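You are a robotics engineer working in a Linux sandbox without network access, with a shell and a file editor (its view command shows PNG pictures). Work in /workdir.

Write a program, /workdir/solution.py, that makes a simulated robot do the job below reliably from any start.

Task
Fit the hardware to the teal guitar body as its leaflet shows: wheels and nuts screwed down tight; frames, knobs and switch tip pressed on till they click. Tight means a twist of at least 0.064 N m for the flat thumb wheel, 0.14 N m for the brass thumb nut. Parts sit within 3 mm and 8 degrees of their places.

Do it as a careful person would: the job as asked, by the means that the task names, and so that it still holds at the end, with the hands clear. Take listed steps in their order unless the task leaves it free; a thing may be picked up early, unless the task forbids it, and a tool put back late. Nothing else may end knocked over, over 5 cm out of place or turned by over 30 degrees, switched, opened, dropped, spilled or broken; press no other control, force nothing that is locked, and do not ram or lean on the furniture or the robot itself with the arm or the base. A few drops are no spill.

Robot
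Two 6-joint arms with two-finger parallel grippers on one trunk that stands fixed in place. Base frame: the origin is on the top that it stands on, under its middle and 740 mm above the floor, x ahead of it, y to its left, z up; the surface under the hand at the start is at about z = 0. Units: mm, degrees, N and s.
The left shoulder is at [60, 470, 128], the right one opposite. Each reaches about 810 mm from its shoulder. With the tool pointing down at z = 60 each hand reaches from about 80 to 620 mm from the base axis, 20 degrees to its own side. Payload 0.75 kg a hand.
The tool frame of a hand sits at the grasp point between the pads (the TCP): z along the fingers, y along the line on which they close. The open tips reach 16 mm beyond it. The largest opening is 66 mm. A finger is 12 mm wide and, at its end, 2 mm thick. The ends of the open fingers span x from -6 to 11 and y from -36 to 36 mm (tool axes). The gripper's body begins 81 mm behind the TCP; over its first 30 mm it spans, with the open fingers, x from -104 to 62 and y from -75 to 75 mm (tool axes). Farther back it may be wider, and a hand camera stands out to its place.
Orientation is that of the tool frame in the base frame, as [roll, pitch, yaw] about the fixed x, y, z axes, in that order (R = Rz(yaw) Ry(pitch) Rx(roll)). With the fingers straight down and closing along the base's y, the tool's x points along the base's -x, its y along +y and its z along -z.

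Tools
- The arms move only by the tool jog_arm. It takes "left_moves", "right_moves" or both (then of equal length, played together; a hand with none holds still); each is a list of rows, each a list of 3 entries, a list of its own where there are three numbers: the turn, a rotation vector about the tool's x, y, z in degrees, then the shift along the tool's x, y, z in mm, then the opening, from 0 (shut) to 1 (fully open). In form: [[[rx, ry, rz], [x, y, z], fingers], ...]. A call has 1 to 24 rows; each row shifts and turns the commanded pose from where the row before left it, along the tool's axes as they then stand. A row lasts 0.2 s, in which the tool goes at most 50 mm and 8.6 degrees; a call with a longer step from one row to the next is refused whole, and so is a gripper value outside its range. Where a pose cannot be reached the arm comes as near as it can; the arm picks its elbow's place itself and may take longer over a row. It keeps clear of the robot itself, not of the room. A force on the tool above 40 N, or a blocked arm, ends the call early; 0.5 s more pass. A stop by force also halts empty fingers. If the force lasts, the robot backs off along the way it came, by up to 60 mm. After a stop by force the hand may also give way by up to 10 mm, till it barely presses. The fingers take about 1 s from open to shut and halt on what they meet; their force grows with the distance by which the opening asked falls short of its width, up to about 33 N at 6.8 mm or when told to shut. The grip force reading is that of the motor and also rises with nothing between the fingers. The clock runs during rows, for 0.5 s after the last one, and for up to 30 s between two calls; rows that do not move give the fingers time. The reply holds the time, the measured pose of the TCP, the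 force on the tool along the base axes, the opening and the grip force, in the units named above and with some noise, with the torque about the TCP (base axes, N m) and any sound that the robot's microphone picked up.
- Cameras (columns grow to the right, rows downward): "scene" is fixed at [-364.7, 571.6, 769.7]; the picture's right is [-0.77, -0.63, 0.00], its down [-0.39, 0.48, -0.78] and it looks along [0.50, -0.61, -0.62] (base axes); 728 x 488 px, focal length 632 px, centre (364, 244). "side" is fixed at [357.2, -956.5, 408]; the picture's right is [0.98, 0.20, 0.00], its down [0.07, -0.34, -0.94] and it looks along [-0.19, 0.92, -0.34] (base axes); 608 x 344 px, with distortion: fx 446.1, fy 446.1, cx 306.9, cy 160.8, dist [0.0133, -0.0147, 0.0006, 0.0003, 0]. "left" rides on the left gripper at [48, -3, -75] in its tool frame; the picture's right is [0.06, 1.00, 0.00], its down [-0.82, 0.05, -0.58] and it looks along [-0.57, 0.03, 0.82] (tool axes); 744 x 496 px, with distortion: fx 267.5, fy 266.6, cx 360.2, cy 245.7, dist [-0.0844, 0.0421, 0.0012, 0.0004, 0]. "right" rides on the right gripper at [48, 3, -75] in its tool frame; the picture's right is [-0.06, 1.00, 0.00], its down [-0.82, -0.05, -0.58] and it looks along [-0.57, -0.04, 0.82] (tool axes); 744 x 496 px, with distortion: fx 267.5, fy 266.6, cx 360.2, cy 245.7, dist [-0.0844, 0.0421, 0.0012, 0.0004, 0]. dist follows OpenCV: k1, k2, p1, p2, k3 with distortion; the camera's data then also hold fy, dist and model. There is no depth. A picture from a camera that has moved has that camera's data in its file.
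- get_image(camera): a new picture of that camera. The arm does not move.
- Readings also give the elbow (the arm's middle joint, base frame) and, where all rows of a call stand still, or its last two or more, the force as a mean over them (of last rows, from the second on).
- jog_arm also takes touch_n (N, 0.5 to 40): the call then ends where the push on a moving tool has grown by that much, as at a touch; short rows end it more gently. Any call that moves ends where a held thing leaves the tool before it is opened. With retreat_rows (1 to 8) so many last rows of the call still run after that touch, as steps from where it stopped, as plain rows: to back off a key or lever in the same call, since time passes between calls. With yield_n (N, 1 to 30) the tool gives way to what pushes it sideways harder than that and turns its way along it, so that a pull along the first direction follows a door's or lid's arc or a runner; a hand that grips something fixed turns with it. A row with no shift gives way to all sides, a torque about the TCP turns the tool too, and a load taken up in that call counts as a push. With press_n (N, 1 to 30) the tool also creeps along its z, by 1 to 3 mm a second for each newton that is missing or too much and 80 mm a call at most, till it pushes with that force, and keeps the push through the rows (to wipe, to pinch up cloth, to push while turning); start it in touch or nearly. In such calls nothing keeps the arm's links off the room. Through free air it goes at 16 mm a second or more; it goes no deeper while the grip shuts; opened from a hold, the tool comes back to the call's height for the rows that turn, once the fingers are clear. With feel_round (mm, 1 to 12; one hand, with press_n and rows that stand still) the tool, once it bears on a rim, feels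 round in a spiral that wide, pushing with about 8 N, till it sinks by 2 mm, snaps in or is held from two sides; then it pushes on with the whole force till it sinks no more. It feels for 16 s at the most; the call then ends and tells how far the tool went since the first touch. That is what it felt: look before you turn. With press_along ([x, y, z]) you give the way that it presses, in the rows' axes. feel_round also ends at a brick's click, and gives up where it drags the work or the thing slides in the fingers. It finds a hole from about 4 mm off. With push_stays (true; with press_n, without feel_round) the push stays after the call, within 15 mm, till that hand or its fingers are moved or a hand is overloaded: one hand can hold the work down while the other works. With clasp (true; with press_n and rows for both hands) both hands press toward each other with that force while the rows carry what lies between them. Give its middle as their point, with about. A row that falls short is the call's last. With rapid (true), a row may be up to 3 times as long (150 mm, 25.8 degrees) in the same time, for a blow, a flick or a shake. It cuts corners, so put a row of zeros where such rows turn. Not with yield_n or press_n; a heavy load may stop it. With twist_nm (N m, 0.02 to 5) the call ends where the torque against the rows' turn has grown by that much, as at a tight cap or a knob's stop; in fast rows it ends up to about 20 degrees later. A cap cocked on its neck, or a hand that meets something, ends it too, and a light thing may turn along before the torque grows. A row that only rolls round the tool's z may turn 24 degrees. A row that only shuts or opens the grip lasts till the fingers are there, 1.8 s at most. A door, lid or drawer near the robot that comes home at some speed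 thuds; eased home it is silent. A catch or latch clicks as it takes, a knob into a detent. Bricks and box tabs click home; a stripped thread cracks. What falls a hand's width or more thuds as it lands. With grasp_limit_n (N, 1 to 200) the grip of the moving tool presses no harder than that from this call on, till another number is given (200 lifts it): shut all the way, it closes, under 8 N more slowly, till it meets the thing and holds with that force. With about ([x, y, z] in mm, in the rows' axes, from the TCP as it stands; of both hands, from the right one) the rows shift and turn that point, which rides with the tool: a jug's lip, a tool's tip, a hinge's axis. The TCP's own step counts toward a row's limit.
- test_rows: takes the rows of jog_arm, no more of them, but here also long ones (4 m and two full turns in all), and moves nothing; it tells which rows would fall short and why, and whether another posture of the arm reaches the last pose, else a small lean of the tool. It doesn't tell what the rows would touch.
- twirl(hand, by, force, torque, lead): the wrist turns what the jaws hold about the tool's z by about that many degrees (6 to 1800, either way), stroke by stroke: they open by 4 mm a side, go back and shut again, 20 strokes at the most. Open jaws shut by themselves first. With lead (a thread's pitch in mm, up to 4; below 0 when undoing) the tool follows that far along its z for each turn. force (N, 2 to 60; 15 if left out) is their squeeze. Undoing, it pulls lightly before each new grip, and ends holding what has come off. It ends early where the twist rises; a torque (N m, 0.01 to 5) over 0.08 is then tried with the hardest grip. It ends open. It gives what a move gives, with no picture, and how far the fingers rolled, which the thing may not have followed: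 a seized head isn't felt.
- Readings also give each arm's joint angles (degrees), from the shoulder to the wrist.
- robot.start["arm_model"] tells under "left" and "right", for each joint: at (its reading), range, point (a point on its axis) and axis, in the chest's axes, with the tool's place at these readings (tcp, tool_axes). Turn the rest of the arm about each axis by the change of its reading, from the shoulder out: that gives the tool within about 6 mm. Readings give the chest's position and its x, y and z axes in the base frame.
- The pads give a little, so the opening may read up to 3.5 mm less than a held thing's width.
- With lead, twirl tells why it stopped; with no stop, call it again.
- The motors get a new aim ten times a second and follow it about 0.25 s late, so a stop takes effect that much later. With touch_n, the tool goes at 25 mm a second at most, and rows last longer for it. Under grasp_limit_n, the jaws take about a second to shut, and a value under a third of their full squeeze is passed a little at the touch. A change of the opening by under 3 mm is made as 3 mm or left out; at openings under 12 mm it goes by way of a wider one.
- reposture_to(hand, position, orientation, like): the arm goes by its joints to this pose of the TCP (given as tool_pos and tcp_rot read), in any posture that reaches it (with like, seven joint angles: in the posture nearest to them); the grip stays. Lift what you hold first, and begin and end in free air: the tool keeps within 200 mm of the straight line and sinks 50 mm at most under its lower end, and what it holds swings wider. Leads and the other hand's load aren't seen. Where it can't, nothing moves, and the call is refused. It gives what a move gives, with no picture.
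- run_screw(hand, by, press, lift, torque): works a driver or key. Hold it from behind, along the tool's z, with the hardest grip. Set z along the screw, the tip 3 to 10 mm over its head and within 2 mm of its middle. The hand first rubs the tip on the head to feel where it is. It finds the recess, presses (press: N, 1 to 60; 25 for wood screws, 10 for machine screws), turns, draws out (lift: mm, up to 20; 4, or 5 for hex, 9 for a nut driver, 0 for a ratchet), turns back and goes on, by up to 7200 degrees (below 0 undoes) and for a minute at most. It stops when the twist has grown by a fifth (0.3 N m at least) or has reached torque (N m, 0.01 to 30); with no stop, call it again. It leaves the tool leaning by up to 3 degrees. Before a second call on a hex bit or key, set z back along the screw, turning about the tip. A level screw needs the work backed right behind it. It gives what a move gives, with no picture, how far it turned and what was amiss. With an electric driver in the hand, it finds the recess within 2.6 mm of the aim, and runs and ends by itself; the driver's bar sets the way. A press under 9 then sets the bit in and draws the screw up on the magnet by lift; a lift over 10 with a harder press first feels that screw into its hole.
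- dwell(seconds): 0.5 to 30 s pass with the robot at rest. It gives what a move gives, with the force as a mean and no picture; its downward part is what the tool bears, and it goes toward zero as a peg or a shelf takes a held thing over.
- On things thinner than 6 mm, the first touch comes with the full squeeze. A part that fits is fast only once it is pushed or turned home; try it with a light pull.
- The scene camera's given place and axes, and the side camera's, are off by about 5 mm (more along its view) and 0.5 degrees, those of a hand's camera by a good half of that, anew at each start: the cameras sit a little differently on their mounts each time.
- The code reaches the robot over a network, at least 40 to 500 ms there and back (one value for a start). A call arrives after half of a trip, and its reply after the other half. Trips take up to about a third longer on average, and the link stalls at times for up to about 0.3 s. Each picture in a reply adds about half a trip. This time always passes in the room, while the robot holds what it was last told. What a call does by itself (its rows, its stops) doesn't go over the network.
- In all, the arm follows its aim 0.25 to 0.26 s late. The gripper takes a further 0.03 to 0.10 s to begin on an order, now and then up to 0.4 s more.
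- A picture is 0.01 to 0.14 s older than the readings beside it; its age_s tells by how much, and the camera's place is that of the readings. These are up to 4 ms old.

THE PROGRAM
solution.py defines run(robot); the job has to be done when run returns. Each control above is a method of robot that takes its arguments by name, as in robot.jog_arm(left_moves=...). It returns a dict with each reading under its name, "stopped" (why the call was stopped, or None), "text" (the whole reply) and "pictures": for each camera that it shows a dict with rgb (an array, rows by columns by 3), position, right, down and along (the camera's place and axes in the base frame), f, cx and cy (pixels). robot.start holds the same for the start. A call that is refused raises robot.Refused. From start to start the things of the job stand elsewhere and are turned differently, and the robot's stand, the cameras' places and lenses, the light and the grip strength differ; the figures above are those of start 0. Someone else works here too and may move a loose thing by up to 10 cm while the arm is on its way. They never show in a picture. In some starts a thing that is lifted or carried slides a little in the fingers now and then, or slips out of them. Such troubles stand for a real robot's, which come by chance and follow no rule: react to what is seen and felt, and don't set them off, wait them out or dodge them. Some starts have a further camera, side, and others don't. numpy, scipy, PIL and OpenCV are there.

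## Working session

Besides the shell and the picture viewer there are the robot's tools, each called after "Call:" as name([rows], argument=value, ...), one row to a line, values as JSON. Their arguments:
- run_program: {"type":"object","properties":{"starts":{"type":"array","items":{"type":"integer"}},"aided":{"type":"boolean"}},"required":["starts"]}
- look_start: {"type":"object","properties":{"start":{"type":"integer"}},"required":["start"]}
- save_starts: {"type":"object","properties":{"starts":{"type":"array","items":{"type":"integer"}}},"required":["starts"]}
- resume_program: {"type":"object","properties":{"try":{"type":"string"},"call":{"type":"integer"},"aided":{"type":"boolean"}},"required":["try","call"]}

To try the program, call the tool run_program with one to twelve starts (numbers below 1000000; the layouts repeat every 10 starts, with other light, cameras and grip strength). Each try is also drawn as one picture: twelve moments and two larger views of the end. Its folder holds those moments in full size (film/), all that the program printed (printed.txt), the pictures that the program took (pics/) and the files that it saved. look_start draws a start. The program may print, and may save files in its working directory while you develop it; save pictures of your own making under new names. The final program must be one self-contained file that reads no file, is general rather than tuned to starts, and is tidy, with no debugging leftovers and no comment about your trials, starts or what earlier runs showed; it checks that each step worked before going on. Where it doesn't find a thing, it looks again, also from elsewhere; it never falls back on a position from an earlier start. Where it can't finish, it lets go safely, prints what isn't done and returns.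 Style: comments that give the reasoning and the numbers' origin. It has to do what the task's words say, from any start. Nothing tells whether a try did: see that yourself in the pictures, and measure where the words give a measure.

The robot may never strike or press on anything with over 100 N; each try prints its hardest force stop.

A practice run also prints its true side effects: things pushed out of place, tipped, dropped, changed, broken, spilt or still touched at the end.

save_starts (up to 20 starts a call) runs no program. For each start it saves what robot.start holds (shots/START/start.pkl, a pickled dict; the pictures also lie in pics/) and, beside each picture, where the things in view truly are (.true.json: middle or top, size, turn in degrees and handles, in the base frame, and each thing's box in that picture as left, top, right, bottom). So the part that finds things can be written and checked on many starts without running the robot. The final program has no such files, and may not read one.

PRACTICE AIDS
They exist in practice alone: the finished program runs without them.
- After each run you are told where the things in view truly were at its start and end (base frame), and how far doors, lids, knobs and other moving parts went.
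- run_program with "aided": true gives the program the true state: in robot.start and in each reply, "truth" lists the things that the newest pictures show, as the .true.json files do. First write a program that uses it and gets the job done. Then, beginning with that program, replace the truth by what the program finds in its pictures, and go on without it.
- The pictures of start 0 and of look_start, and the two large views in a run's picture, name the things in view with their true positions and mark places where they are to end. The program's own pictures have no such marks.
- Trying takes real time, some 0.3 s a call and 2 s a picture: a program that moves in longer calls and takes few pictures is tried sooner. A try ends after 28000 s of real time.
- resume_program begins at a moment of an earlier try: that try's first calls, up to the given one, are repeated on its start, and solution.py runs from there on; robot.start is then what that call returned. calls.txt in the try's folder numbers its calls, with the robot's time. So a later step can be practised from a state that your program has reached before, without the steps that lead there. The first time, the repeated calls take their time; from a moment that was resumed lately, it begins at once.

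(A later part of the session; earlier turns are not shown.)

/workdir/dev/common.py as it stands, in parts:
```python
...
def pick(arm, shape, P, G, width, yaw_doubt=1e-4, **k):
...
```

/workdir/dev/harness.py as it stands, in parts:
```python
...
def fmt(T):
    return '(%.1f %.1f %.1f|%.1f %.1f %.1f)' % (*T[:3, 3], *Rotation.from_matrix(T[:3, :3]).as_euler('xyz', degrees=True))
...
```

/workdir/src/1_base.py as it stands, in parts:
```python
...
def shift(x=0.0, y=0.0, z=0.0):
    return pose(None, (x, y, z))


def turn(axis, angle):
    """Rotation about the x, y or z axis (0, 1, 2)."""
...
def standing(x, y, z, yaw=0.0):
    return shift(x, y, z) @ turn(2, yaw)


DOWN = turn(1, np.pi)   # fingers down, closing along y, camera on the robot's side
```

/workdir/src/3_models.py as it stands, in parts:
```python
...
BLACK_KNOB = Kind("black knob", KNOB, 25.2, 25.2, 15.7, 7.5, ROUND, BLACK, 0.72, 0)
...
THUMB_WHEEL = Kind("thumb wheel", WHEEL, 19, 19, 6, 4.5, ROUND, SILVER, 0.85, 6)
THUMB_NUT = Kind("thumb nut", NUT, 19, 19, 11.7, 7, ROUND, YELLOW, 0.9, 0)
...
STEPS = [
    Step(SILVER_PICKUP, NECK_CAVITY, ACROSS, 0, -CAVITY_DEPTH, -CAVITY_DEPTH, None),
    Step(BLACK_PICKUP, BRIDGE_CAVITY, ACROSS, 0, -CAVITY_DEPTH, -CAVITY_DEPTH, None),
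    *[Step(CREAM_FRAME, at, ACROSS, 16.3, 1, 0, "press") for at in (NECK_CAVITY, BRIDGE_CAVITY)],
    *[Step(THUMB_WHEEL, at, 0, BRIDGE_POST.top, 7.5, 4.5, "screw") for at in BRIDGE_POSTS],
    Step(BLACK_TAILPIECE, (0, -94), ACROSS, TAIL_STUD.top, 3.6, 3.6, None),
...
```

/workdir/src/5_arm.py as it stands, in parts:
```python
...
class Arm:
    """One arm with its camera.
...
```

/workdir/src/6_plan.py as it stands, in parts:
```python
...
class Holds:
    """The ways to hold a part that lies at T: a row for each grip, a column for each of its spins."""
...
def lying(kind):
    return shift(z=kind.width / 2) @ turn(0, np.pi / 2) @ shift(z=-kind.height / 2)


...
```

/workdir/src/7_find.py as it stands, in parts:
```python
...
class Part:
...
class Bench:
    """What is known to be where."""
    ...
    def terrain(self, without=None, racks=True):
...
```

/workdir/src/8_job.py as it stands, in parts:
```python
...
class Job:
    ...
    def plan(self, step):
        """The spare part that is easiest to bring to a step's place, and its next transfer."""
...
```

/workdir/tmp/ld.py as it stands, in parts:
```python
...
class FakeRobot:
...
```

Call:
run_program(starts=[130,131,133,134,135,136,137,139], aided=true)

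```text
start 130: the program ran to its end; ended at 2490 s after 1736 calls; force stops 0; side effects: none; picture: runs/031_start130/film.png
truly, at the start (base frame, mm): silver pickup middle [85.0, 195.0, 17.0], turned 68.0 degrees; black pickup middle [299.0, 231.0, 17.0], turned -29.0 degrees; silver bridge middle [535.0, -346.0, 7.0], turned 93.0 degrees; black tailpiece middle [77.0, -309.0, 6.0], turned -106.0 degrees; black switch ring middle [432.0, 236.0, 16.0], turned -91.0 degrees; white pickguard middle [432.0, 341.0, 16.0], turned -91.0 degrees; cream pickup frame middle [195.0, 278.0, 5.0], turned -61.0 degrees; cream pickup frame middle [315.0, 328.0, 5.0], turned -68.0 degrees; flat thumb wheel middle [363.0, -298.0, 15.0], turned -94.0 degrees; brass thumb nut middle [266.0, -422.0, 6.0], turned -98.0 degrees; flat thumb wheel middle [418.0, -302.0, 15.0], turned -94.0 degrees; brass thumb nut middle [332.0, -426.0, 12.0], turned 137.0 degrees; gold guitar knob middle [191.0, -454.0, 8.0], turned -104.0 degrees; gold guitar knob middle [245.0, -258.0, 8.0], turned -179.0 degrees; black guitar knob middle [138.0, -103.0, 8.0], turned 57.0 degrees; black guitar knob middle [520.0, -270.0, 8.0], turned 73.0 degrees
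truly, at the end (base frame, mm): silver pickup middle [339.0, 27.0, 41.0], turned 89.0 degrees; black pickup middle [338.0, -59.0, 41.0], turned -89.0 degrees; silver bridge middle [337.0, -106.0, 59.0], turned 89.0 degrees; black tailpiece middle [336.0, -153.0, 51.0], turned 89.0 degrees; black switch ring middle [429.0, 97.0, 44.0], turned -67.0 degrees; white pickguard middle [264.0, 42.0, 51.0], turned -91.0 degrees; cream pickup frame middle [338.0, -59.0, 47.0], turned 92.0 degrees; cream pickup frame middle [339.0, 27.0, 47.0], turned -91.0 degrees; flat thumb wheel middle [375.0, -105.0, 49.0], turned -67.0 degrees; brass thumb nut middle [378.0, -153.0, 63.0], turned -84.0 degrees; flat thumb wheel middle [301.0, -105.0, 49.0], turned -55.0 degrees; brass thumb nut middle [296.0, -153.0, 63.0], turned 160.0 degrees; gold guitar knob middle [228.0, -94.0, 52.0], turned -63.0 degrees; gold guitar knob middle [248.0, -48.0, 52.0], turned 121.0 degrees; black guitar knob middle [515.0, -360.0, 8.0], turned -35.0 degrees; black guitar knob middle [230.0, -143.0, 52.0], turned 118.0 degrees
failed 12 it lies where no hand can take it
failed 14 it did not go onto its place

start 131: the program ran to its end; ended at 2437 s after 1697 calls; force stops 0; side effects: none; picture: runs/031_start131/film.png
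truly, at the start (base frame, mm): silver pickup middle [317.0, 229.0, 17.0], turned -28.0 degrees; black pickup middle [203.0, 268.0, 17.0], turned -9.0 degrees; silver bridge middle [135.0, -20.0, 7.0], turned 168.0 degrees; black tailpiece middle [255.0, -274.0, 6.0], turned -74.0 degrees; black switch ring middle [450.0, 240.0, 16.0], turned -90.0 degrees; white pickguard middle [448.0, 345.0, 16.0], turned -90.0 degrees; cream pickup frame middle [558.0, 315.0, 5.0], turned 170.0 degrees; cream pickup frame middle [293.0, 336.0, 5.0], turned -142.0 degrees; flat thumb wheel middle [355.0, -311.0, 15.0], turned -92.0 degrees; brass thumb nut middle [544.0, -246.0, 6.0], turned -36.0 degrees; flat thumb wheel middle [410.0, -313.0, 15.0], turned -92.0 degrees; brass thumb nut middle [72.0, -254.0, 6.0], turned 99.0 degrees; gold guitar knob middle [604.0, -350.0, 8.0], turned -155.0 degrees; gold guitar knob middle [47.0, -192.0, 8.0], turned -124.0 degrees; black guitar knob middle [133.0, -267.0, 8.0], turned -155.0 degrees; black guitar knob middle [521.0, -364.0, 8.0], turned -93.0 degrees
truly, at the end (base frame, mm): silver pickup middle [339.0, 28.0, 41.0], turned 90.0 degrees; black pickup middle [339.0, -58.0, 41.0], turned -89.0 degrees; silver bridge middle [340.0, -104.0, 57.0], turned -90.0 degrees; black tailpiece middle [339.0, -153.0, 51.0], turned 90.0 degrees; black switch ring middle [429.0, 98.0, 44.0], turned -43.0 degrees; white pickguard middle [264.0, 42.0, 51.0], turned -90.0 degrees; cream pickup frame middle [340.0, -58.0, 47.0], turned -89.0 degrees; cream pickup frame middle [340.0, 28.0, 47.0], turned -90.0 degrees; flat thumb wheel middle [348.0, -322.0, 15.0], turned -17.0 degrees; brass thumb nut middle [381.0, -152.0, 63.0],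 turned 94.0 degrees; flat thumb wheel middle [303.0, -104.0, 49.0], turned -53.0 degrees; brass thumb nut middle [299.0, -152.0, 63.0], turned 107.0 degrees; gold guitar knob middle [250.0, -48.0, 52.0], turned 26.0 degrees; gold guitar knob middle [230.0, -94.0, 52.0], turned -32.0 degrees; black guitar knob middle [257.0, -188.0, 52.0], turned 174.0 degrees; black guitar knob middle [233.0, -143.0, 52.0], turned -17.0 degrees
failed 5 it is nowhere to be seen

start 133: the program ran to its end; ended at 2334 s after 1488 calls; force stops 0; side effects: none; picture: runs/031_start133/film.png
truly, at the start (base frame, mm): silver pickup middle [136.0, 221.0, 17.0], turned -84.0 degrees; black pickup middle [259.0, 302.0, 17.0], turned -7.0 degrees; silver bridge middle [537.0, -322.0, 7.0], turned -69.0 degrees; black tailpiece middle [242.0, -353.0, 6.0], turned -96.0 degrees; black switch ring middle [435.0, 235.0, 16.0], turned -93.0 degrees; white pickguard middle [438.0, 340.0, 16.0], turned -93.0 degrees; cream pickup frame middle [345.0, 242.0, 5.0], turned -91.0 degrees; cream pickup frame middle [566.0, 279.0, 5.0], turned 84.0 degrees; flat thumb wheel middle [365.0, -305.0, 15.0], turned -90.0 degrees; brass thumb nut middle [283.0, -399.0, 6.0], turned 103.0 degrees; flat thumb wheel middle [420.0, -305.0, 15.0], turned -90.0 degrees; brass thumb nut middle [231.0, -453.0, 6.0], turned 74.0 degrees; gold guitar knob middle [133.0, -142.0, 8.0], turned 61.0 degrees; gold guitar knob middle [291.0, -302.0, 8.0], turned -88.0 degrees; black guitar knob middle [9.0, -281.0, 8.0], turned -73.0 degrees; black guitar knob middle [36.0, -175.0, 8.0], turned -143.0 degrees
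truly, at the end (base frame, mm): silver pickup middle [339.0, 27.0, 41.0], turned 91.0 degrees; black pickup middle [338.0, -59.0, 41.0], turned -89.0 degrees; silver bridge middle [338.0, -105.0, 59.0], turned 89.0 degrees; black tailpiece middle [338.0, -154.0, 51.0], turned -90.0 degrees; black switch ring middle [429.0, 97.0, 44.0], turned -52.0 degrees; white pickguard middle [263.0, 42.0, 51.0], turned -90.0 degrees; cream pickup frame middle [339.0, -59.0, 47.0], turned 91.0 degrees; cream pickup frame middle [339.0, 27.0, 47.0], turned 91.0 degrees; flat thumb wheel middle [375.0, -105.0, 49.0], turned -69.0 degrees; brass thumb nut middle [297.0, -153.0, 63.0], turned 129.0 degrees; flat thumb wheel middle [301.0, -105.0, 49.0], turned -51.0 degrees; brass thumb nut middle [379.0, -153.0, 63.0], turned 93.0 degrees; gold guitar knob middle [228.0, -94.0, 52.0], turned 16.0 degrees; gold guitar knob middle [249.0, -48.0, 52.0], turned -73.0 degrees; black guitar knob middle [255.0, -188.0, 52.0], turned -22.0 degrees; black guitar knob middle [231.0, -143.0, 52.0], turned -83.0 degrees
failed 12 dropped

start 134: the program ran to its end; ended at 1916 s after 1472 calls; force stops 0; side effects: none; picture: runs/031_start134/film.png
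truly, at the start (base frame, mm): silver pickup middle [112.0, 203.0, 17.0], turned 78.0 degrees; black pickup middle [263.0, 373.0, 17.0], turned -59.0 degrees; silver bridge middle [294.0, -290.0, 7.0], turned -63.0 degrees; black tailpiece middle [551.0, -361.0, 6.0], turned 5.0 degrees; black switch ring middle [479.0, 267.0, 16.0], turned -116.0 degrees; white pickguard middle [524.0, 362.0, 16.0], turned -116.0 degrees; cream pickup frame middle [354.0, 309.0, 5.0], turned 6.0 degrees; cream pickup frame middle [218.0, 280.0, 5.0], turned 65.0 degrees; flat thumb wheel middle [381.0, -333.0, 15.0], turned -91.0 degrees; brass thumb nut middle [206.0, -387.0, 6.0], turned 111.0 degrees; flat thumb wheel middle [436.0, -333.0, 15.0], turned -91.0 degrees; brass thumb nut middle [437.0, -433.0, 12.0], turned 139.0 degrees; gold guitar knob middle [118.0, -204.0, 8.0], turned 89.0 degrees; gold guitar knob middle [45.0, -307.0, 8.0], turned 28.0 degrees; black guitar knob middle [311.0, -416.0, 8.0], turned 12.0 degrees; black guitar knob middle [152.0, -317.0, 8.0], turned 23.0 degrees
truly, at the end (base frame, mm): silver pickup middle [339.0, 28.0, 41.0], turned -90.0 degrees; black pickup middle [339.0, -58.0, 41.0], turned 91.0 degrees; silver bridge middle [340.0, -104.0, 59.0], turned -90.0 degrees; black tailpiece middle [340.0, -153.0, 51.0], turned 90.0 degrees; black switch ring middle [430.0, 98.0, 44.0], turned 142.0 degrees; white pickguard middle [265.0, 42.0, 51.0], turned -91.0 degrees; cream pickup frame middle [340.0, -58.0, 47.0], turned -87.0 degrees; cream pickup frame middle [340.0, 28.0, 47.0], turned 91.0 degrees; flat thumb wheel middle [377.0, -104.0, 49.0], turned -68.0 degrees; brass thumb nut middle [381.0, -152.0, 63.0], turned 94.0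 degrees; flat thumb wheel middle [303.0, -104.0, 49.0], turned -51.0 degrees; brass thumb nut middle [299.0, -152.0, 63.0], turned 124.0 degrees; gold guitar knob middle [250.0, -48.0, 52.0], turned 165.0 degrees; gold guitar knob middle [230.0, -94.0, 52.0], turned 76.0 degrees; black guitar knob middle [233.0, -143.0, 52.0], turned -2.0 degrees; black guitar knob middle [256.0, -188.0, 52.0], turned 55.0 degrees
failed 12 it lies where no hand can take it

start 135: the program ran to its end; ended at 2466 s after 1742 calls; force stops 0; side effects: none; picture: runs/031_start135/film.png
truly, at the start (base frame, mm): silver pickup middle [330.0, 239.0, 17.0], turned -125.0 degrees; black pickup middle [317.0, 393.0, 17.0], turned -52.0 degrees; silver bridge middle [131.0, -138.0, 7.0], turned 157.0 degrees; black tailpiece middle [515.0, -398.0, 6.0], turned 144.0 degrees; black switch ring middle [438.0, 228.0, 16.0], turned -88.0 degrees; white pickguard middle [433.0, 333.0, 16.0], turned -88.0 degrees; cream pickup frame middle [585.0, 360.0, 5.0], turned -134.0 degrees; cream pickup frame middle [147.0, 273.0, 5.0], turned 6.0 degrees; flat thumb wheel middle [365.0, -305.0, 15.0], turned -90.0 degrees; brass thumb nut middle [333.0, -442.0, 10.0], turned 66.0 degrees; flat thumb wheel middle [420.0, -305.0, 15.0], turned -90.0 degrees; brass thumb nut middle [523.0, -179.0, 6.0], turned -91.0 degrees; gold guitar knob middle [221.0, -373.0, 8.0], turned 99.0 degrees; gold guitar knob middle [154.0, -292.0, 8.0], turned 107.0 degrees; black guitar knob middle [213.0, -268.0, 8.0], turned -172.0 degrees; black guitar knob middle [261.0, -317.0, 8.0], turned 140.0 degrees
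truly, at the end (base frame, mm): silver pickup middle [339.0, 28.0, 41.0], turned -89.0 degrees; black pickup middle [339.0, -58.0, 41.0], turned 91.0 degrees; silver bridge middle [339.0, -105.0, 59.0], turned 90.0 degrees; black tailpiece middle [339.0, -153.0, 51.0], turned 90.0 degrees; black switch ring middle [430.0, 98.0, 44.0], turned -44.0 degrees; white pickguard middle [264.0, 42.0, 51.0], turned -90.0 degrees; cream pickup frame middle [340.0, 28.0, 47.0], turned -88.0 degrees; cream pickup frame middle [339.0, -58.0, 47.0], turned -88.0 degrees; flat thumb wheel middle [376.0, -105.0, 49.0], turned -67.0 degrees; brass thumb nut middle [298.0, -152.0, 63.0], turned 80.0 degrees; flat thumb wheel middle [302.0, -104.0, 49.0], turned -52.0 degrees; brass thumb nut middle [380.0, -153.0, 63.0], turned 50.0 degrees; gold guitar knob middle [229.0, -94.0, 52.0], turned 149.0 degrees; gold guitar knob middle [249.0, -48.0, 52.0], turned 106.0 degrees; black guitar knob middle [256.0, -188.0, 52.0], turned -141.0 degrees; black guitar knob middle [232.0, -143.0, 52.0], turned 169.0 degrees

start 136: the program ran to its end; ended at 4020 s after 2596 calls; force stops 0; side effects: none; picture: runs/031_start136/film.png
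truly, at the start (base frame, mm): silver pickup middle [227.0, 370.0, 17.0], turned 91.0 degrees; black pickup middle [566.0, 330.0, 17.0], turned 13.0 degrees; silver bridge middle [89.0, -123.0, 7.0], turned 156.0 degrees; black tailpiece middle [322.0, -268.0, 6.0], turned -101.0 degrees; black switch ring middle [367.0, 238.0, 16.0], turned -116.0 degrees; white pickguard middle [411.0, 333.0, 16.0], turned -116.0 degrees; cream pickup frame middle [113.0, 111.0, 5.0], turned -130.0 degrees; cream pickup frame middle [69.0, 235.0, 5.0], turned -50.0 degrees; flat thumb wheel middle [362.0, -347.0, 15.0], turned -82.0 degrees; brass thumb nut middle [516.0, -291.0, 6.0], turned -20.0 degrees; flat thumb wheel middle [416.0, -339.0, 15.0], turned -82.0 degrees; brass thumb nut middle [557.0, -419.0, 6.0], turned -85.0 degrees; gold guitar knob middle [155.0, -223.0, 8.0], turned -96.0 degrees; gold guitar knob middle [285.0, -445.0, 8.0], turned -165.0 degrees; black guitar knob middle [27.0, -316.0, 8.0], turned 139.0 degrees; black guitar knob middle [267.0, -354.0, 8.0], turned -40.0 degrees
truly, at the end (base frame, mm): silver pickup middle [338.0, 26.0, 41.0], turned 89.0 degrees; black pickup middle [336.0, -60.0, 41.0], turned 89.0 degrees; silver bridge middle [336.0, -107.0, 59.0], turned 89.0 degrees; black tailpiece middle [335.0, -155.0, 51.0], turned -92.0 degrees; black switch ring middle [429.0, 94.0, 44.0], turned -11.0 degrees; white pickguard middle [263.0, 41.0, 51.0], turned -91.0 degrees; cream pickup frame middle [338.0, 25.0, 47.0], turned -91.0 degrees; cream pickup frame middle [315.0, 99.0, 47.0], turned 117.0 degrees; flat thumb wheel middle [373.0, -107.0, 49.0], turned -68.0 degrees; brass thumb nut middle [376.0, -155.0, 63.0], turned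 93.0 degrees; flat thumb wheel middle [299.0, -106.0, 49.0], turned -38.0 degrees; brass thumb nut middle [294.0, -154.0, 63.0], turned -28.0 degrees; gold guitar knob middle [247.0, -49.0, 52.0], turned -96.0 degrees; gold guitar knob middle [226.0, -94.0, 52.0], turned -83.0 degrees; black guitar knob middle [251.0, -189.0, 52.0], turned 93.0 degrees; black guitar knob middle [228.0, -143.0, 52.0], turned -12.0 degrees
failed 3 it is nowhere to be seen

start 137: the program ran to its end; ended at 2306 s after 1859 calls; force stops 0; side effects: none; picture: runs/031_start137/film.png
truly, at the start (base frame, mm): silver pickup middle [244.0, 285.0, 17.0], turned -107.0 degrees; black pickup middle [29.0, 142.0, 17.0], turned -146.0 degrees; silver bridge middle [254.0, -284.0, 7.0], turned -100.0 degrees; black tailpiece middle [256.0, -332.0, 6.0], turned -89.0 degrees; black switch ring middle [454.0, 262.0, 16.0], turned -96.0 degrees; white pickguard middle [463.0, 366.0, 16.0], turned -96.0 degrees; cream pickup frame middle [352.0, 229.0, 5.0], turned -86.0 degrees; cream pickup frame middle [336.0, 322.0, 5.0], turned -174.0 degrees; flat thumb wheel middle [377.0, -333.0, 15.0], turned -80.0 degrees; brass thumb nut middle [72.0, -223.0, 6.0], turned 127.0 degrees; flat thumb wheel middle [431.0, -324.0, 15.0], turned -80.0 degrees; brass thumb nut middle [423.0, -447.0, 12.0], turned -120.0 degrees; gold guitar knob middle [546.0, -351.0, 8.0], turned -14.0 degrees; gold guitar knob middle [268.0, -444.0, 8.0], turned -33.0 degrees; black guitar knob middle [151.0, -120.0, 8.0], turned 11.0 degrees; black guitar knob middle [188.0, -380.0, 8.0], turned -100.0 degrees
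truly, at the end (base frame, mm): silver pickup middle [338.0, 27.0, 41.0], turned -91.0 degrees; black pickup middle [338.0, -60.0, 41.0], turned 89.0 degrees; silver bridge middle [337.0, -106.0, 59.0], turned -91.0 degrees; black tailpiece middle [336.0, -155.0, 51.0], turned 89.0 degrees; black switch ring middle [429.0, 96.0, 44.0], turned -55.0 degrees; white pickguard middle [263.0, 41.0, 51.0], turned -92.0 degrees; cream pickup frame middle [339.0, 26.0, 47.0], turned -91.0 degrees; cream pickup frame middle [338.0, -60.0, 47.0], turned 90.0 degrees; flat thumb wheel middle [374.0, -106.0, 49.0], turned -67.0 degrees; brass thumb nut middle [377.0, -154.0, 63.0], turned -171.0 degrees; flat thumb wheel middle [300.0, -105.0, 49.0], turned -52.0 degrees; brass thumb nut middle [295.0, -153.0, 63.0], turned -69.0 degrees; gold guitar knob middle [248.0, -49.0, 52.0], turned 44.0 degrees; gold guitar knob middle [227.0, -95.0, 52.0], turned 22.0 degrees; black guitar knob middle [230.0, -144.0, 52.0], turned 72.0 degrees; black guitar knob middle [253.0, -189.0, 52.0], turned -56.0 degrees

start 139: the program ran to its end; ended at 2396 s after 1905 calls; force stops 0; side effects: none; picture: runs/031_start139/film.png
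truly, at the start (base frame, mm): silver pickup middle [64.0, 274.0, 17.0], turned 21.0 degrees; black pickup middle [87.0, 90.0, 17.0], turned -35.0 degrees; silver bridge middle [501.0, -380.0, 7.0], turned 24.0 degrees; black tailpiece middle [116.0, -132.0, 6.0], turned 70.0 degrees; black switch ring middle [504.0, 257.0, 16.0], turned -111.0 degrees; white pickguard middle [540.0, 356.0, 16.0], turned -111.0 degrees; cream pickup frame middle [289.0, 254.0, 5.0], turned 94.0 degrees; cream pickup frame middle [240.0, 384.0, 5.0], turned 112.0 degrees; flat thumb wheel middle [334.0, -330.0, 15.0], turned -94.0 degrees; brass thumb nut middle [319.0, -426.0, 12.0], turned 142.0 degrees; flat thumb wheel middle [388.0, -333.0, 15.0], turned -94.0 degrees; brass thumb nut middle [386.0, -266.0, 6.0], turned -103.0 degrees; gold guitar knob middle [257.0, -292.0, 8.0], turned -178.0 degrees; gold guitar knob middle [303.0, -266.0, 8.0], turned -24.0 degrees; black guitar knob middle [478.0, -459.0, 8.0], turned -63.0 degrees; black guitar knob middle [140.0, -280.0, 8.0], turned -59.0 degrees
truly, at the end (base frame, mm): silver pickup middle [86.0, 247.0, 19.0], turned 36.0 degrees; black pickup middle [339.0, -59.0, 41.0], turned 91.0 degrees; silver bridge middle [339.0, -105.0, 59.0], turned 90.0 degrees; black tailpiece middle [338.0, -153.0, 51.0], turned 90.0 degrees; black switch ring middle [429.0, 98.0, 44.0], turned -68.0 degrees; white pickguard middle [264.0, 42.0, 51.0], turned -90.0 degrees; cream pickup frame middle [340.0, 27.0, 47.0], turned 90.0 degrees; cream pickup frame middle [339.0, -59.0, 47.0], turned 92.0 degrees; flat thumb wheel middle [302.0, -104.0, 49.0], turned -55.0 degrees; brass thumb nut middle [380.0, -153.0, 63.0], turned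 -150.0 degrees; flat thumb wheel middle [376.0, -105.0, 49.0], turned -68.0 degrees; brass thumb nut middle [298.0, -152.0, 63.0], turned -106.0 degrees; gold guitar knob middle [249.0, -48.0, 52.0], turned -149.0 degrees; gold guitar knob middle [229.0, -94.0, 52.0], turned -31.0 degrees; black guitar knob middle [232.0, -143.0, 52.0], turned -64.0 degrees; black guitar knob middle [256.0, -188.0, 52.0], turned -25.0 degrees
failed 0 it is nowhere to be seen
```

```bash
cd /workdir; sec(){ awk -v a="===== $2 " -v b="===== $3 " 'index($0,a){p=1} index($0,b){p=0} p' runs/031_start$1/notes.txt | grep -v " rack \|lower \|in hand\|  body\|test_rows\|hover\|reset\|at grip\|press_n" | cut -c1-150; }; echo 130; sec 130 14 15 | head -60; echo 131; sec 131 5 6 | head -40
```

```text
130
[1456] ===== 14 black knob  
[1457] plan black knob right 0.7 (134.1 -104.2 0.0|0.0 -0.1 -0.0) tool (139.0 -105.5 19.0|0.0 9.9 -15.0) fit 
[1459] spot (0.00 0.65 0.07|0.11 -0.05 0.00) z 0.1 1.05 110 T[138.0, -103.0] yaw 57.0 tilt 0 z [0.0, 16.0]
[1462] spot (0.16 -0.01 -0.05|0.17 0.01 -0.00) z -0.0 0.89 109 T[138.0, -103.0] yaw 57.0 tilt 0 z [0.0, 16.0]
[1469] shut 23.4 [-1.51 -0.07 -1.47]
[1474] DROP 100 (137.9 -105.7 119.5|-179.8 -9.9 165.1) T[140.0, -139.0] yaw -63.0 tilt 180 z [0.0, 16.0]
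[1474] TROUBLE dropped
[1478] ===== 14 black knob  
[1493]    cand black knob (136.0 -141.3 0.1|0.1 0.0 -0.0) 0.72 0.12 0.5 4
[1493] seek black knob ['(136.0 -141.3 0.1|0.1 0.0 -0.0)'] T[191.0, -454.0] yaw -104.0 tilt 0 z [0.0, 16.0] T[245.0, -258.0] yaw -179.0 tilt 0 z [0.0,
[1494] plan black knob right 0.4 (136.0 -141.3 0.1|0.1 0.0 -0.0) tool (140.9 -142.6 19.1|0.1 10.0 -15.0) fit 
[1496] spot (-0.21 -0.02 0.24|-0.18 -0.00 -0.00) z 0.3 0.56 109 T[140.0, -139.0] yaw -63.0 tilt 180 z [0.0, 16.0]
[1499] spot (0.05 0.08 0.10|-0.07 0.01 -0.00) z 0.4 0.56 109 T[140.0, -139.0] yaw -63.0 tilt 180 z [0.0, 16.0]
[1504] shut 24.0 [ 0.37 -0.17 -1.05]
[1517] felt [-1.19  2.99  2.7 ] [-0.5  1.3  7.6]
[1519] lowered [-0.99  3.63  1.6 ] of 8.9 T[253.0, -186.0] yaw 10.0 tilt 178 z [54.0, 70.0]
[1519] TROUBLE it did not go onto its place
[1521] ===== 14 black knob held 
[1534] felt [-0.96  3.87  2.34] [ 0.3 -0.1  7.4]
[1536] lowered [-1.01  3.99  1.91] of 8.9 T[253.0, -185.0] yaw 10.0 tilt 179 z [54.0, 70.0]
[1536] TROUBLE it did not go onto its place
[1538] ===== 14 black knob held 
[1550] felt [ 1.99 -0.1   2.65] [ 0.  -0.3  7.4]
[1552] lowered [ 2.12 -0.1   2.52] of 8.9 T[256.0, -189.0] yaw 10.0 tilt 179 z [54.0, 70.0]
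[1552] TROUBLE it did not go onto its place
[1554] ===== 14 black knob held 
[1565] put down (510.0 -420.0 16.5|-175.7 0.1 -90.1) sunk 1.1
[1568] TROUBLE the grip does not suit the place
[1570] ===== 14 black knob  
[1572] plan black knob right 0.0 (510.0 -421.1 16.5|-175.7 0.1 -90.1) tool (513.5 -420.9 21.2|0.0 -0.0 3.7) shove (510.0 -461.1 16.5|-175.7 0.1 -90.1)
[1574] spot (0.59 1.72 -0.27|-0.07 0.01 -0.00) z 0.2 0.97 80 T[513.0, -421.0] yaw -49.0 tilt 180 z [0.0, 16.0]
[1577] spot (0.08 -0.14 0.22|-0.13 -0.06 0.00) z -0.0 0.95 86 T[513.0, -421.0] yaw -49.0 tilt 180 z [0.0, 16.0]
[1582] shut 23.7 [ 0.45 -1.28 -0.02]
[1583] shoved [ 0.33  2.31 -0.23] [4.8 0.9 7.4] 23.7
[1601]    cand black knob (507.4 -461.4 0.2|-0.0 0.1 0.0) 0.81 0.08 0.8 4
[1601] seek black knob ['(507.4 -461.4 0.2|-0.0 0.1 0.0)'] T[191.0, -454.0] yaw -104.0 tilt 0 z [0.0, 16.0] T[245.0, -258.0] yaw -179.0 tilt 0 z [0.0,
[1602] plan black knob right 0.0 (507.4 -461.4 0.2|-0.0 0.1 0.0) tool (510.4 -461.4 19.9|-0.0 0.1 0.0) fit 
[1604] spot (-0.34 0.33 1.63|-0.23 0.05 0.00) z 1.7 0.81 117 T[511.0, -460.0] yaw -49.0 tilt 180 z [0.0, 16.0]
[1607] spot (0.15 -0.25 0.94|-0.19 0.03 0.00) z 2.7 0.83 117 T[511.0, -460.0] yaw -49.0 tilt 180 z [0.0, 16.0]
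[1612] shut 24.0 [-0.92 -0.46 -0.68]
[1624] felt [ 2.82 -0.    2.23] [-0.4 -0.6  7.2]
[1626] lowered [2.96 0.22 1.81] of 8.9 T[257.0, -188.0] yaw 9.0 tilt 179 z [54.0, 70.0]
[1626] TROUBLE it did not go onto its place
[1626] FAILED it did not go onto its place
[1637] put down (510.0 -360.0 0.0|0.0 0.0 -75.0) sunk -2.4
131
[470] ===== 5 thumb wheel  
[471] plan thumb wheel right 1.0 (360.8 -308.9 12.1|0.0 -0.0 -0.0) tool (363.4 -307.4 28.8|0.0 -0.0 30.0) fit 
[473] spot (1.05 -2.09 0.26|0.08 0.01 0.00) z 12.3 0.94 69 T[353.0, -313.0] yaw -91.0 tilt 0 z [12.0, 18.0]
[476] spot (0.29 -0.27 0.14|0.05 0.01 0.00) z 12.4 0.99 70 T[353.0, -313.0] yaw -91.0 tilt 0 z [12.0, 18.0]
[482] shut 16.6 [-0.29  0.33 -1.49]
[485]   <  heard: thud
[487] DROP 100 (360.7 -309.3 129.0|179.9 -0.2 -149.7) T[348.0, -322.0] yaw -17.0 tilt 127 z [3.0, 27.0]
[487] TROUBLE dropped
[491] ===== 5 thumb wheel  
[506]    cand thumb wheel (307.0 -108.2 51.4|-0.2 -0.1 -0.0) 0.86 0.34 0.0 1
[506] seek thumb wheel [] T[348.0, -322.0] yaw -17.0 tilt 127 z [3.0, 27.0] T[303.0, -104.0] yaw -53.0 tilt 0 z [46.0, 52.0]
[521] seek thumb wheel [] T[348.0, -322.0] yaw -17.0 tilt 127 z [3.0, 27.0] T[303.0, -104.0] yaw -53.0 tilt 0 z [46.0, 52.0]
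[616] seek thumb wheel [] T[348.0, -322.0] yaw -17.0 tilt 127 z [3.0, 27.0] T[303.0, -104.0] yaw -53.0 tilt 0 z [46.0, 52.0]
[696] seek thumb wheel [] T[348.0, -322.0] yaw -17.0 tilt 127 z [3.0, 27.0] T[303.0, -104.0] yaw -53.0 tilt 0 z [46.0, 52.0]
[696] TROUBLE it is nowhere to be seen
[696] FAILED it is nowhere to be seen
```

```bash
cd /workdir && sec(){ awk -v a="===== $2 " -v b="===== $3 " 'index($0,a){p=1} index($0,b){p=0} p' runs/031_start$1/notes.txt | grep -v " rack \|lower \|in hand\|  body\|test_rows\|hover\|reset\|at grip\|press_n" | cut -c1-165; }; echo 136; sec 136 3 4 | head -40; for s in 130 133 134; do echo $s; sec $s 12 13 | tail -9; done; grep -c TROUBLE runs/031*/notes.txt; grep -h "DROP" runs/031*/notes.txt | grep -o "DROP [0-9]*\|tilt [0-9]*" | paste -sd' ' | sed 's/DROP/\n/g' | awk '{t=$3==""?"tip":($3<10?"up":($3>170?"down":"side")); c[$1" "t]++} END{for(k in c) print k,c[k]}' | sort
```

```text
136
[1045] ===== 3 pickup frame  
[1142] seek pickup frame [] T[340.0, 28.0] yaw -90.0 tilt 0 z [42.0, 51.0] T[318.0, 100.0] yaw 112.0 tilt 19 z [24.0, 66.0]
[1222] seek pickup frame [] T[340.0, 28.0] yaw -90.0 tilt 0 z [42.0, 51.0] T[318.0, 100.0] yaw 112.0 tilt 19 z [24.0, 66.0]
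[1222] TROUBLE it is nowhere to be seen
[1224] ===== 3 pickup frame  
[1319] seek pickup frame [] T[340.0, 28.0] yaw -90.0 tilt 0 z [42.0, 51.0] T[318.0, 100.0] yaw 112.0 tilt 19 z [24.0, 66.0]
[1399] seek pickup frame [] T[340.0, 28.0] yaw -90.0 tilt 0 z [42.0, 51.0] T[318.0, 100.0] yaw 112.0 tilt 19 z [24.0, 66.0]
[1399] TROUBLE it is nowhere to be seen
[1399] FAILED it is nowhere to be seen
130
[1404]    cand switch tip (170.7 -160.0 6.3|90.0 -0.0 166.5) 0.69 1.18 0.7 3
[1404] seek switch tip [] 
[1419]    cand switch tip (-84.5 23.4 6.2|90.0 0.0 93.5) 0.69 1.45 0.0 1
[1419]    cand switch tip (-47.1 -16.0 6.4|90.0 0.0 179.8) 0.73 0.65 2.7 2
[1419]    cand switch tip (363.8 -117.0 48.2|90.0 -0.0 -80.2) 0.82 0.1 0.0 1
[1419]    cand switch tip (-73.0 24.6 0.0|0.0 0.0 0.1) 0.76 1.26 0.0 1
[1419] seek switch tip ['(363.8 -117.0 48.2|90.0 -0.0 -80.2)'] 
[1419] TROUBLE it lies where no hand can take it
[1419] FAILED it lies where no hand can take it
133
[1210] put down (150.0 0.0 0.0|0.0 0.0 -120.0) sunk -0.1
[1214] plan switch tip left 1.7 (150.3 1.2 0.0|0.0 0.0 -120.0) tool (156.2 2.7 22.0|0.0 15.0 15.0) fit 
[1217] spot (0.90 -3.13 0.02|0.07 0.06 -0.00) z 0.0 0.8 49 
[1220] spot (0.15 0.09 -0.19|0.16 0.04 0.00) z -0.2 0.56 48 
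[1226] shut 11.1 [-0.7   0.15  0.62]
[1229]   <  heard: thud
[1231] DROP 100 (151.3 2.1 120.0|179.5 -14.8 -164.9) 
[1231] TROUBLE dropped
[1231] FAILED dropped
134
[1209] TROUBLE dropped
[1213] ===== 12 switch tip  
[1230]    cand switch tip (181.3 15.7 6.2|90.0 0.0 135.2) 0.99 1.47 0.7 3
[1230] seek switch tip [] 
[1245]    cand switch tip (-32.3 26.7 6.3|89.9 -0.0 178.9) 0.83 0.01 0.0 1
[1245]    cand switch tip (181.6 15.0 6.2|90.0 -0.0 135.3) 1.09 1.51 1.3 3
[1245] seek switch tip ['(-32.3 26.7 6.3|89.9 -0.0 178.9)'] 
[1245] TROUBLE it lies where no hand can take it
[1245] FAILED it lies where no hand can take it
runs/031_start130/notes.txt:22
runs/031_start131/notes.txt:13
runs/031_start133/notes.txt:13
runs/031_start134/notes.txt:13
runs/031_start135/notes.txt:14
runs/031_start136/notes.txt:21
runs/031_start137/notes.txt:18
runs/031_start139/notes.txt:16
 tip 1
100 down 1
100 side 1
100 tip 6
100 up 39
30 tip 2
30 up 45
```

```bash
cd /workdir && grep -l "between the fingers\|left the tool" runs/02[0-9]*/notes.txt | while read f; do echo $f; grep -B6 -m2 "TROUBLE.*\(between the fingers\|left the tool\)" $f | grep "=====\|TROUBLE\|shut\|plan\|heard" | cut -c1-130; done 2>/dev/null | head -90
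```

```text
runs/020_start4/notes.txt
[574] plan thumb nut right 0.5 (437.3 -434.5 6.1|-0.0 0.0 -0.0) tool (438.8 -431.9 25.3|0.0 0.1 60.0) True
[582] shut 17.5 [0.47 0.07 0.21]
[583] TROUBLE stopped in row 5 (right hand): the held thing left the tool
runs/021_start1/notes.txt
[440] plan tailpiece right 0.2 (261.3 -273.3 -0.3|0.2 0.4 107.0) tool (258.5 -274.0 19.4|0.4 -0.2 -163.0) fit 
[449] shut 18.2 [-0.54 -0.49 -0.68]
[450] TROUBLE stopped in row 5 (right hand): the held thing left the tool
[1214] plan black knob left 5.3 (254.7 559.1 42.2|-0.1 -0.1 0.0) tool (260.7 559.2 60.7|-0.1 14.9 0.0) regrip (150.0 60.0 0.0|0.0 
[1222] TROUBLE it is not between the fingers
runs/022_start22/notes.txt
[827] TROUBLE it is not between the fingers
[842] plan switch tip left 0.8 (430.8 95.3 51.2|-15.8 -2.7 0.5) tool (431.0 96.7 74.2|-1.5 -5.9 -74.9) fit 
[850] TROUBLE it is not between the fingers
runs/023_start30/notes.txt
[168] plan black pickup left 2.3 (295.3 229.8 -0.7|-0.3 -0.1 151.2) tool (298.6 235.8 36.8|0.1 19.7 61.3) fit 
[177] shut 37.2 [-0.69 -0.26 -0.03]
[179] TROUBLE stopped in row 4 (left hand): the held thing left the tool
runs/023_start37/notes.txt
[884] TROUBLE stopped in row 5 (right hand): the held thing left the tool
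runs/023_start41/notes.txt
[737] TROUBLE it is not between the fingers
[741] ===== 9 thumb nut  placed
[748] TROUBLE it is not between the fingers
runs/024_start32/notes.txt
[628] TROUBLE stopped in row 2 (right hand): the held thing left the tool
[889] TROUBLE stopped in row 5 (right hand): the held thing left the tool
runs/024_start55/notes.txt
[563] TROUBLE it has not caught its thread
[565] TROUBLE stopped in row 5 (right hand): the held thing left the tool
runs/024_start58/notes.txt
[896]   <  heard: snap | row 4: the held thing left the tool [cmd=meas]
[896] TROUBLE stopped in row 4 (right hand): the held thing left the tool
runs/024_start59/notes.txt
[515] TROUBLE it has not caught its thread
[517] TROUBLE stopped in row 5 (right hand): the held thing left the tool
[865] TROUBLE stopped in row 6 (right hand): the held thing left the tool
runs/024_start60/notes.txt
[860] TROUBLE stopped in row 6 (right hand): the held thing left the tool
runs/025_start73/notes.txt
[595] plan thumb nut right 1.3 (222.5 -456.1 0.1|-0.1 0.0 0.0) tool (225.5 -456.0 19.3|-0.1 0.0 0.0) fit 
[603] shut 17.1 [-0.39 -0.09 -0.27]
[604] TROUBLE stopped in row 5 (right hand): the held thing left the tool
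runs/026_start75/notes.txt
[1271] plan switch tip left 0.6 (295.1 42.2 58.3|90.0 0.0 -1.1) tool (298.0 31.6 73.0|0.0 -0.0 -1.1) shove (255.1 42.2 58.3|90.0 0
[1281] TROUBLE it is not between the fingers
[1454] plan switch tip left 0.6 (294.7 41.3 58.3|90.0 -0.0 0.2) tool (297.8 30.8 73.0|0.0 -0.0 0.2) shove (254.7 41.3 58.3|90.0 -0
[1463] TROUBLE it is not between the fingers
runs/026_start80/notes.txt
[1032] plan switch tip left 10.9 (304.9 22.1 64.0|90.0 0.0 -178.7) tool (304.4 43.8 73.0|-0.0 45.0 91.3) regrip (390.0 180.0 0.0|0
[1035] plan switch tip left 12.5 (301.1 35.4 63.7|-90.0 -0.0 -89.6) tool (322.2 35.6 73.9|-0.0 40.0 0.4) regrip (330.0 180.0 0.0|0
[1043] TROUBLE it is not between the fingers
runs/026_start82/notes.txt
[889] plan switch tip left 0.6 (297.4 46.4 58.2|90.0 -0.0 -3.0) tool (299.8 35.7 73.0|-0.0 0.0 -3.0) shove (257.4 46.4 58.2|90.0 -
[898] TROUBLE it is not between the fingers
[919] plan switch tip left 1.1 (297.6 5.0 58.2|90.0 0.0 179.2) tool (300.6 16.4 70.4|0.0 -0.0 17.2) shove (277.6 -35.0 58.2|90.0 0
[927]   <  heard: pop
[927] TROUBLE it is not between the fingers
runs/026_start89/notes.txt
[162] plan silver pickup left 0.2 (120.3 275.1 -1.4|-0.1 0.1 39.2) tool (122.8 272.1 37.5|-0.1 4.9 -50.8) fit 
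[170] shut 37.2 [-0.34  0.1   0.04]
[172]   <  heard: thud | row 6: the held thing left the tool [cmd=meas]
[172] TROUBLE stopped in row 6 (left hand): the held thing left the tool
runs/027_start89/notes.txt
[495] plan bridge right 0.1 (492.0 -382.3 -0.4|0.1 0.3 24.3) tool (493.4 -385.1 19.3|-0.3 0.1 -65.7) fit 
[505] shut 13.0 [0.47 0.21 0.43]
[506] TROUBLE stopped in row 5 (right hand): the held thing left the tool
runs/028_start100/notes.txt
[132] plan silver pickup left 2.3 (83.5 193.8 -2.0|-0.4 0.2 67.8) tool (90.6 191.1 34.9|-0.3 24.6 -22.3) fit 
[143] shut 37.5 [-0.42 -0.06 -0.21]
[144] TROUBLE stopped in row 5 (left hand): the held thing left the tool
runs/028_start101/notes.txt
[497] plan bridge right 0.7 (138.6 -162.6 -0.8|0.0 -0.0 7.9) tool (139.3 -167.6 18.6|0.0 10.0 -82.1) fit 
[507] shut 12.9 [-0.04 -0.02 -0.26]
[509] TROUBLE stopped in row 4 (right hand): the held thing left the tool
runs/028_start103/notes.txt
[835] plan switch tip right 1.3 (321.5 -393.8 6.2|90.0 0.0 -165.2) tool (321.8 -383.8 20.7|0.0 0.0 -3.2) shove (281.5 -393.8 6.2|9
[845] TROUBLE it is not between the fingers
runs/029_start112/notes.txt
[166] plan black pickup left 2.2 (390.0 262.0 -0.3|0.0 -0.0 2.4) tool (390.3 255.0 37.2|0.0 20.0 -87.6) fit 
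[178] shut 37.2 [ 0.08  0.37 -1.56]
[180] TROUBLE stopped in row 5 (left hand): the held thing left the tool
```

```bash
cd /workdir && cat tmp/t16.py | head -30; cat > tmp/t62.py <<'E'
exec(open('tmp/ld.py').read())
B,cal=pickle.load(open('runs/031_start130/cal.pkl','rb')); arms=[]
for side,off,m in cal: a=Arm(FakeRobot(0),side,[]); a.offsets=off; a.mount=m; a.allows=lambda T:True; arms.append(a)
for kind,i in ((BLACK_KNOB,14),(THUMB_NUT,9),(THUMB_WHEEL,5)):
    b=Bench(arms,B); b.card,b.card_margin=standing(523,40,0,0),10; b.done=STEPS[:i]
    part=Part(kind,standing(510,-420,0)@shift(z=kind.height)@turn(0,np.pi)); b.loose=[part]
    t=b.terrain(without=part)
    for name,T in (('down',part.pose),('side',standing(390,-360,0)@lying(kind)),('up',standing(390,-360,0))):
        h=Holds(arms[0],t,kind,T); ok=np.isfinite(h.cost).any(1); print(kind.name,name,np.arange(-180,180,5)[ok])
    for _ in range(4):
        w=plan(arms,b,part,STEPS[i]); print('  ',w.cost,w.purpose,fmt(w.pick@DOWN),fmt(w.goal))
        if w.purpose=='fit' or not np.isfinite(w.cost): break
        part.pose=w.goal
E
python3 tmp/t62.py
```

```text
exec(open('tmp/d1.py').read().split("if __name__")[0])
def one(a):
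    run,seed=a; rng=np.random.default_rng(seed); cv2.setNumThreads(1); b,arms=bench(run); s=run[4:]+f'/{seed}:'; t=time.time()
    jit=lambda T,d,y:shift(*T[:2,3]+rng.uniform(-d,d,2))@turn(2,rng.uniform(-y,y)*DEG)@shift(*-T[:2,3])@T
    for p in b.loose: p.pose=jit(p.pose,2.5,3)
    b.racks={k:jit(T,4,1.5) for k,T in b.racks.items()}
    for step in STEPS:
        for k in range(5):
            way,part=min(((plan(arms,b,p,step),p) for p in b.loose if p.kind is step.kind),key=lambda o:o[0].cost)
            if not np.isfinite(way.cost):
                way=plan_shove(arms,b,part)
                if way is None: s+=f' STUCK {step.kind.name} '+fmt(part.pose); break
                s+=f' shove {step.kind.name} {way.cost:.0f}'
            if way.purpose=='fit':
                if step.kind is SWITCH_TIP: s+=f' [{way.arm.side[0]} {way.cost:.1f} {lean(way.pick@DOWN)/DEG:.0f}]'
                break
            if way.purpose=='regrip': s+=f' >{STEPS.index(step)}'
            if step.kind is SWITCH_TIP: s+=f' [{way.arm.side[0]} {way.cost:.1f} {lean(way.pick@DOWN)/DEG:.0f} to {way.goal[0,3]:.0f},{way.goal[1,3]:.0f},{lean(way.goal)/DEG:.0f}]'
            part.pose=way.goal
        else: s+=' LOOP'
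        b.loose.remove(part); b.done.append(step)
    return s
if __name__=='__main__':
    from multiprocessing import Pool
    print('\n'.join(Pool(2).map(one,[(r,i) for r in SCANS for i in range(int(sys.argv[1]))],1)))
black knob down [-180 -175 -170 -165 -160 -155 -150 -145 -140  125  130  135  140  145  150  155  160  165  170  175]
black knob side [-135 -130 -125 -120 -115 -110 -105 -100  -95  -90  -85  -80  -75  -70  -65  -60  -55  -50   35   40   45   50   55   60   65   70   75   80   85   90   95  100  105  110  115]
black knob up [-55 -50 -45 -40 -35 -30 -25 -20 -15 -10  -5   0   5  10  15  20  25  30  35  40]
   inf fit (513.0 -420.0 20.4|-0.0 0.0 0.0) (250.5 -190.3 44.5|0.0 0.0 -0.5)
thumb nut down [-180 -175 -170 -165 -160 -155 -150 -145 -140  125  130  135  140  145  150  155  160  165  170  175]
thumb nut side [-130 -125 -120 -115 -110 -105 -100  -95  -90  -85  -80  -75  -70  -65  -60  -55  -50   35   40   45   50   55   60   65   70   75   80   85   90   95  100  105  110  115]
thumb nut up [-55 -50 -45 -40 -35 -30 -25 -20 -15 -10  -5   0   5  10  15  20  25  30  35  40]
   22.662548 regrip (515.1 -411.2 15.6|-0.0 40.0 60.0) (507.1 -425.1 9.5|-90.0 0.0 -30.0)
   11.442051 regrip (515.6 -410.2 18.8|-0.0 40.0 60.0) (510.0 -300.0 0.0|0.0 0.0 -30.0)
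   0.46276668 fit (512.9 -299.2 19.2|0.0 -0.0 15.0) (374.8 -155.4 57.6|0.0 0.0 -45.5)
thumb wheel down [-180 -175 -170 -165 -160 -155 -150 -145 -140  130  135  140  145  150  155  160  165  170  175]
thumb wheel side [-135 -130 -125 -120 -115 -110 -105 -100  -95  -90  -85  -80  -75  -70  -65  -60  -55  -50   35   40   45   50   55   60   65   70   75   80   85   90   95  100  105  110  115]
thumb wheel up [-50 -45 -40 -35 -30 -25 -20 -15 -10  -5   0   5  10  15  20  25  30  35  40]
   28.13657 regrip (515.1 -411.2 14.4|-0.0 40.0 60.0) (508.5 -422.6 9.5|-90.0 0.0 -30.0)
   12.335301 regrip (515.8 -409.9 20.2|-0.0 40.0 60.0) (510.0 -300.0 0.0|0.0 0.0 -30.0)
   1.0850666 fit (512.9 -299.2 17.5|0.0 -0.0 15.0) (371.2 -107.4 46.5|0.0 0.0 -45.5)
```

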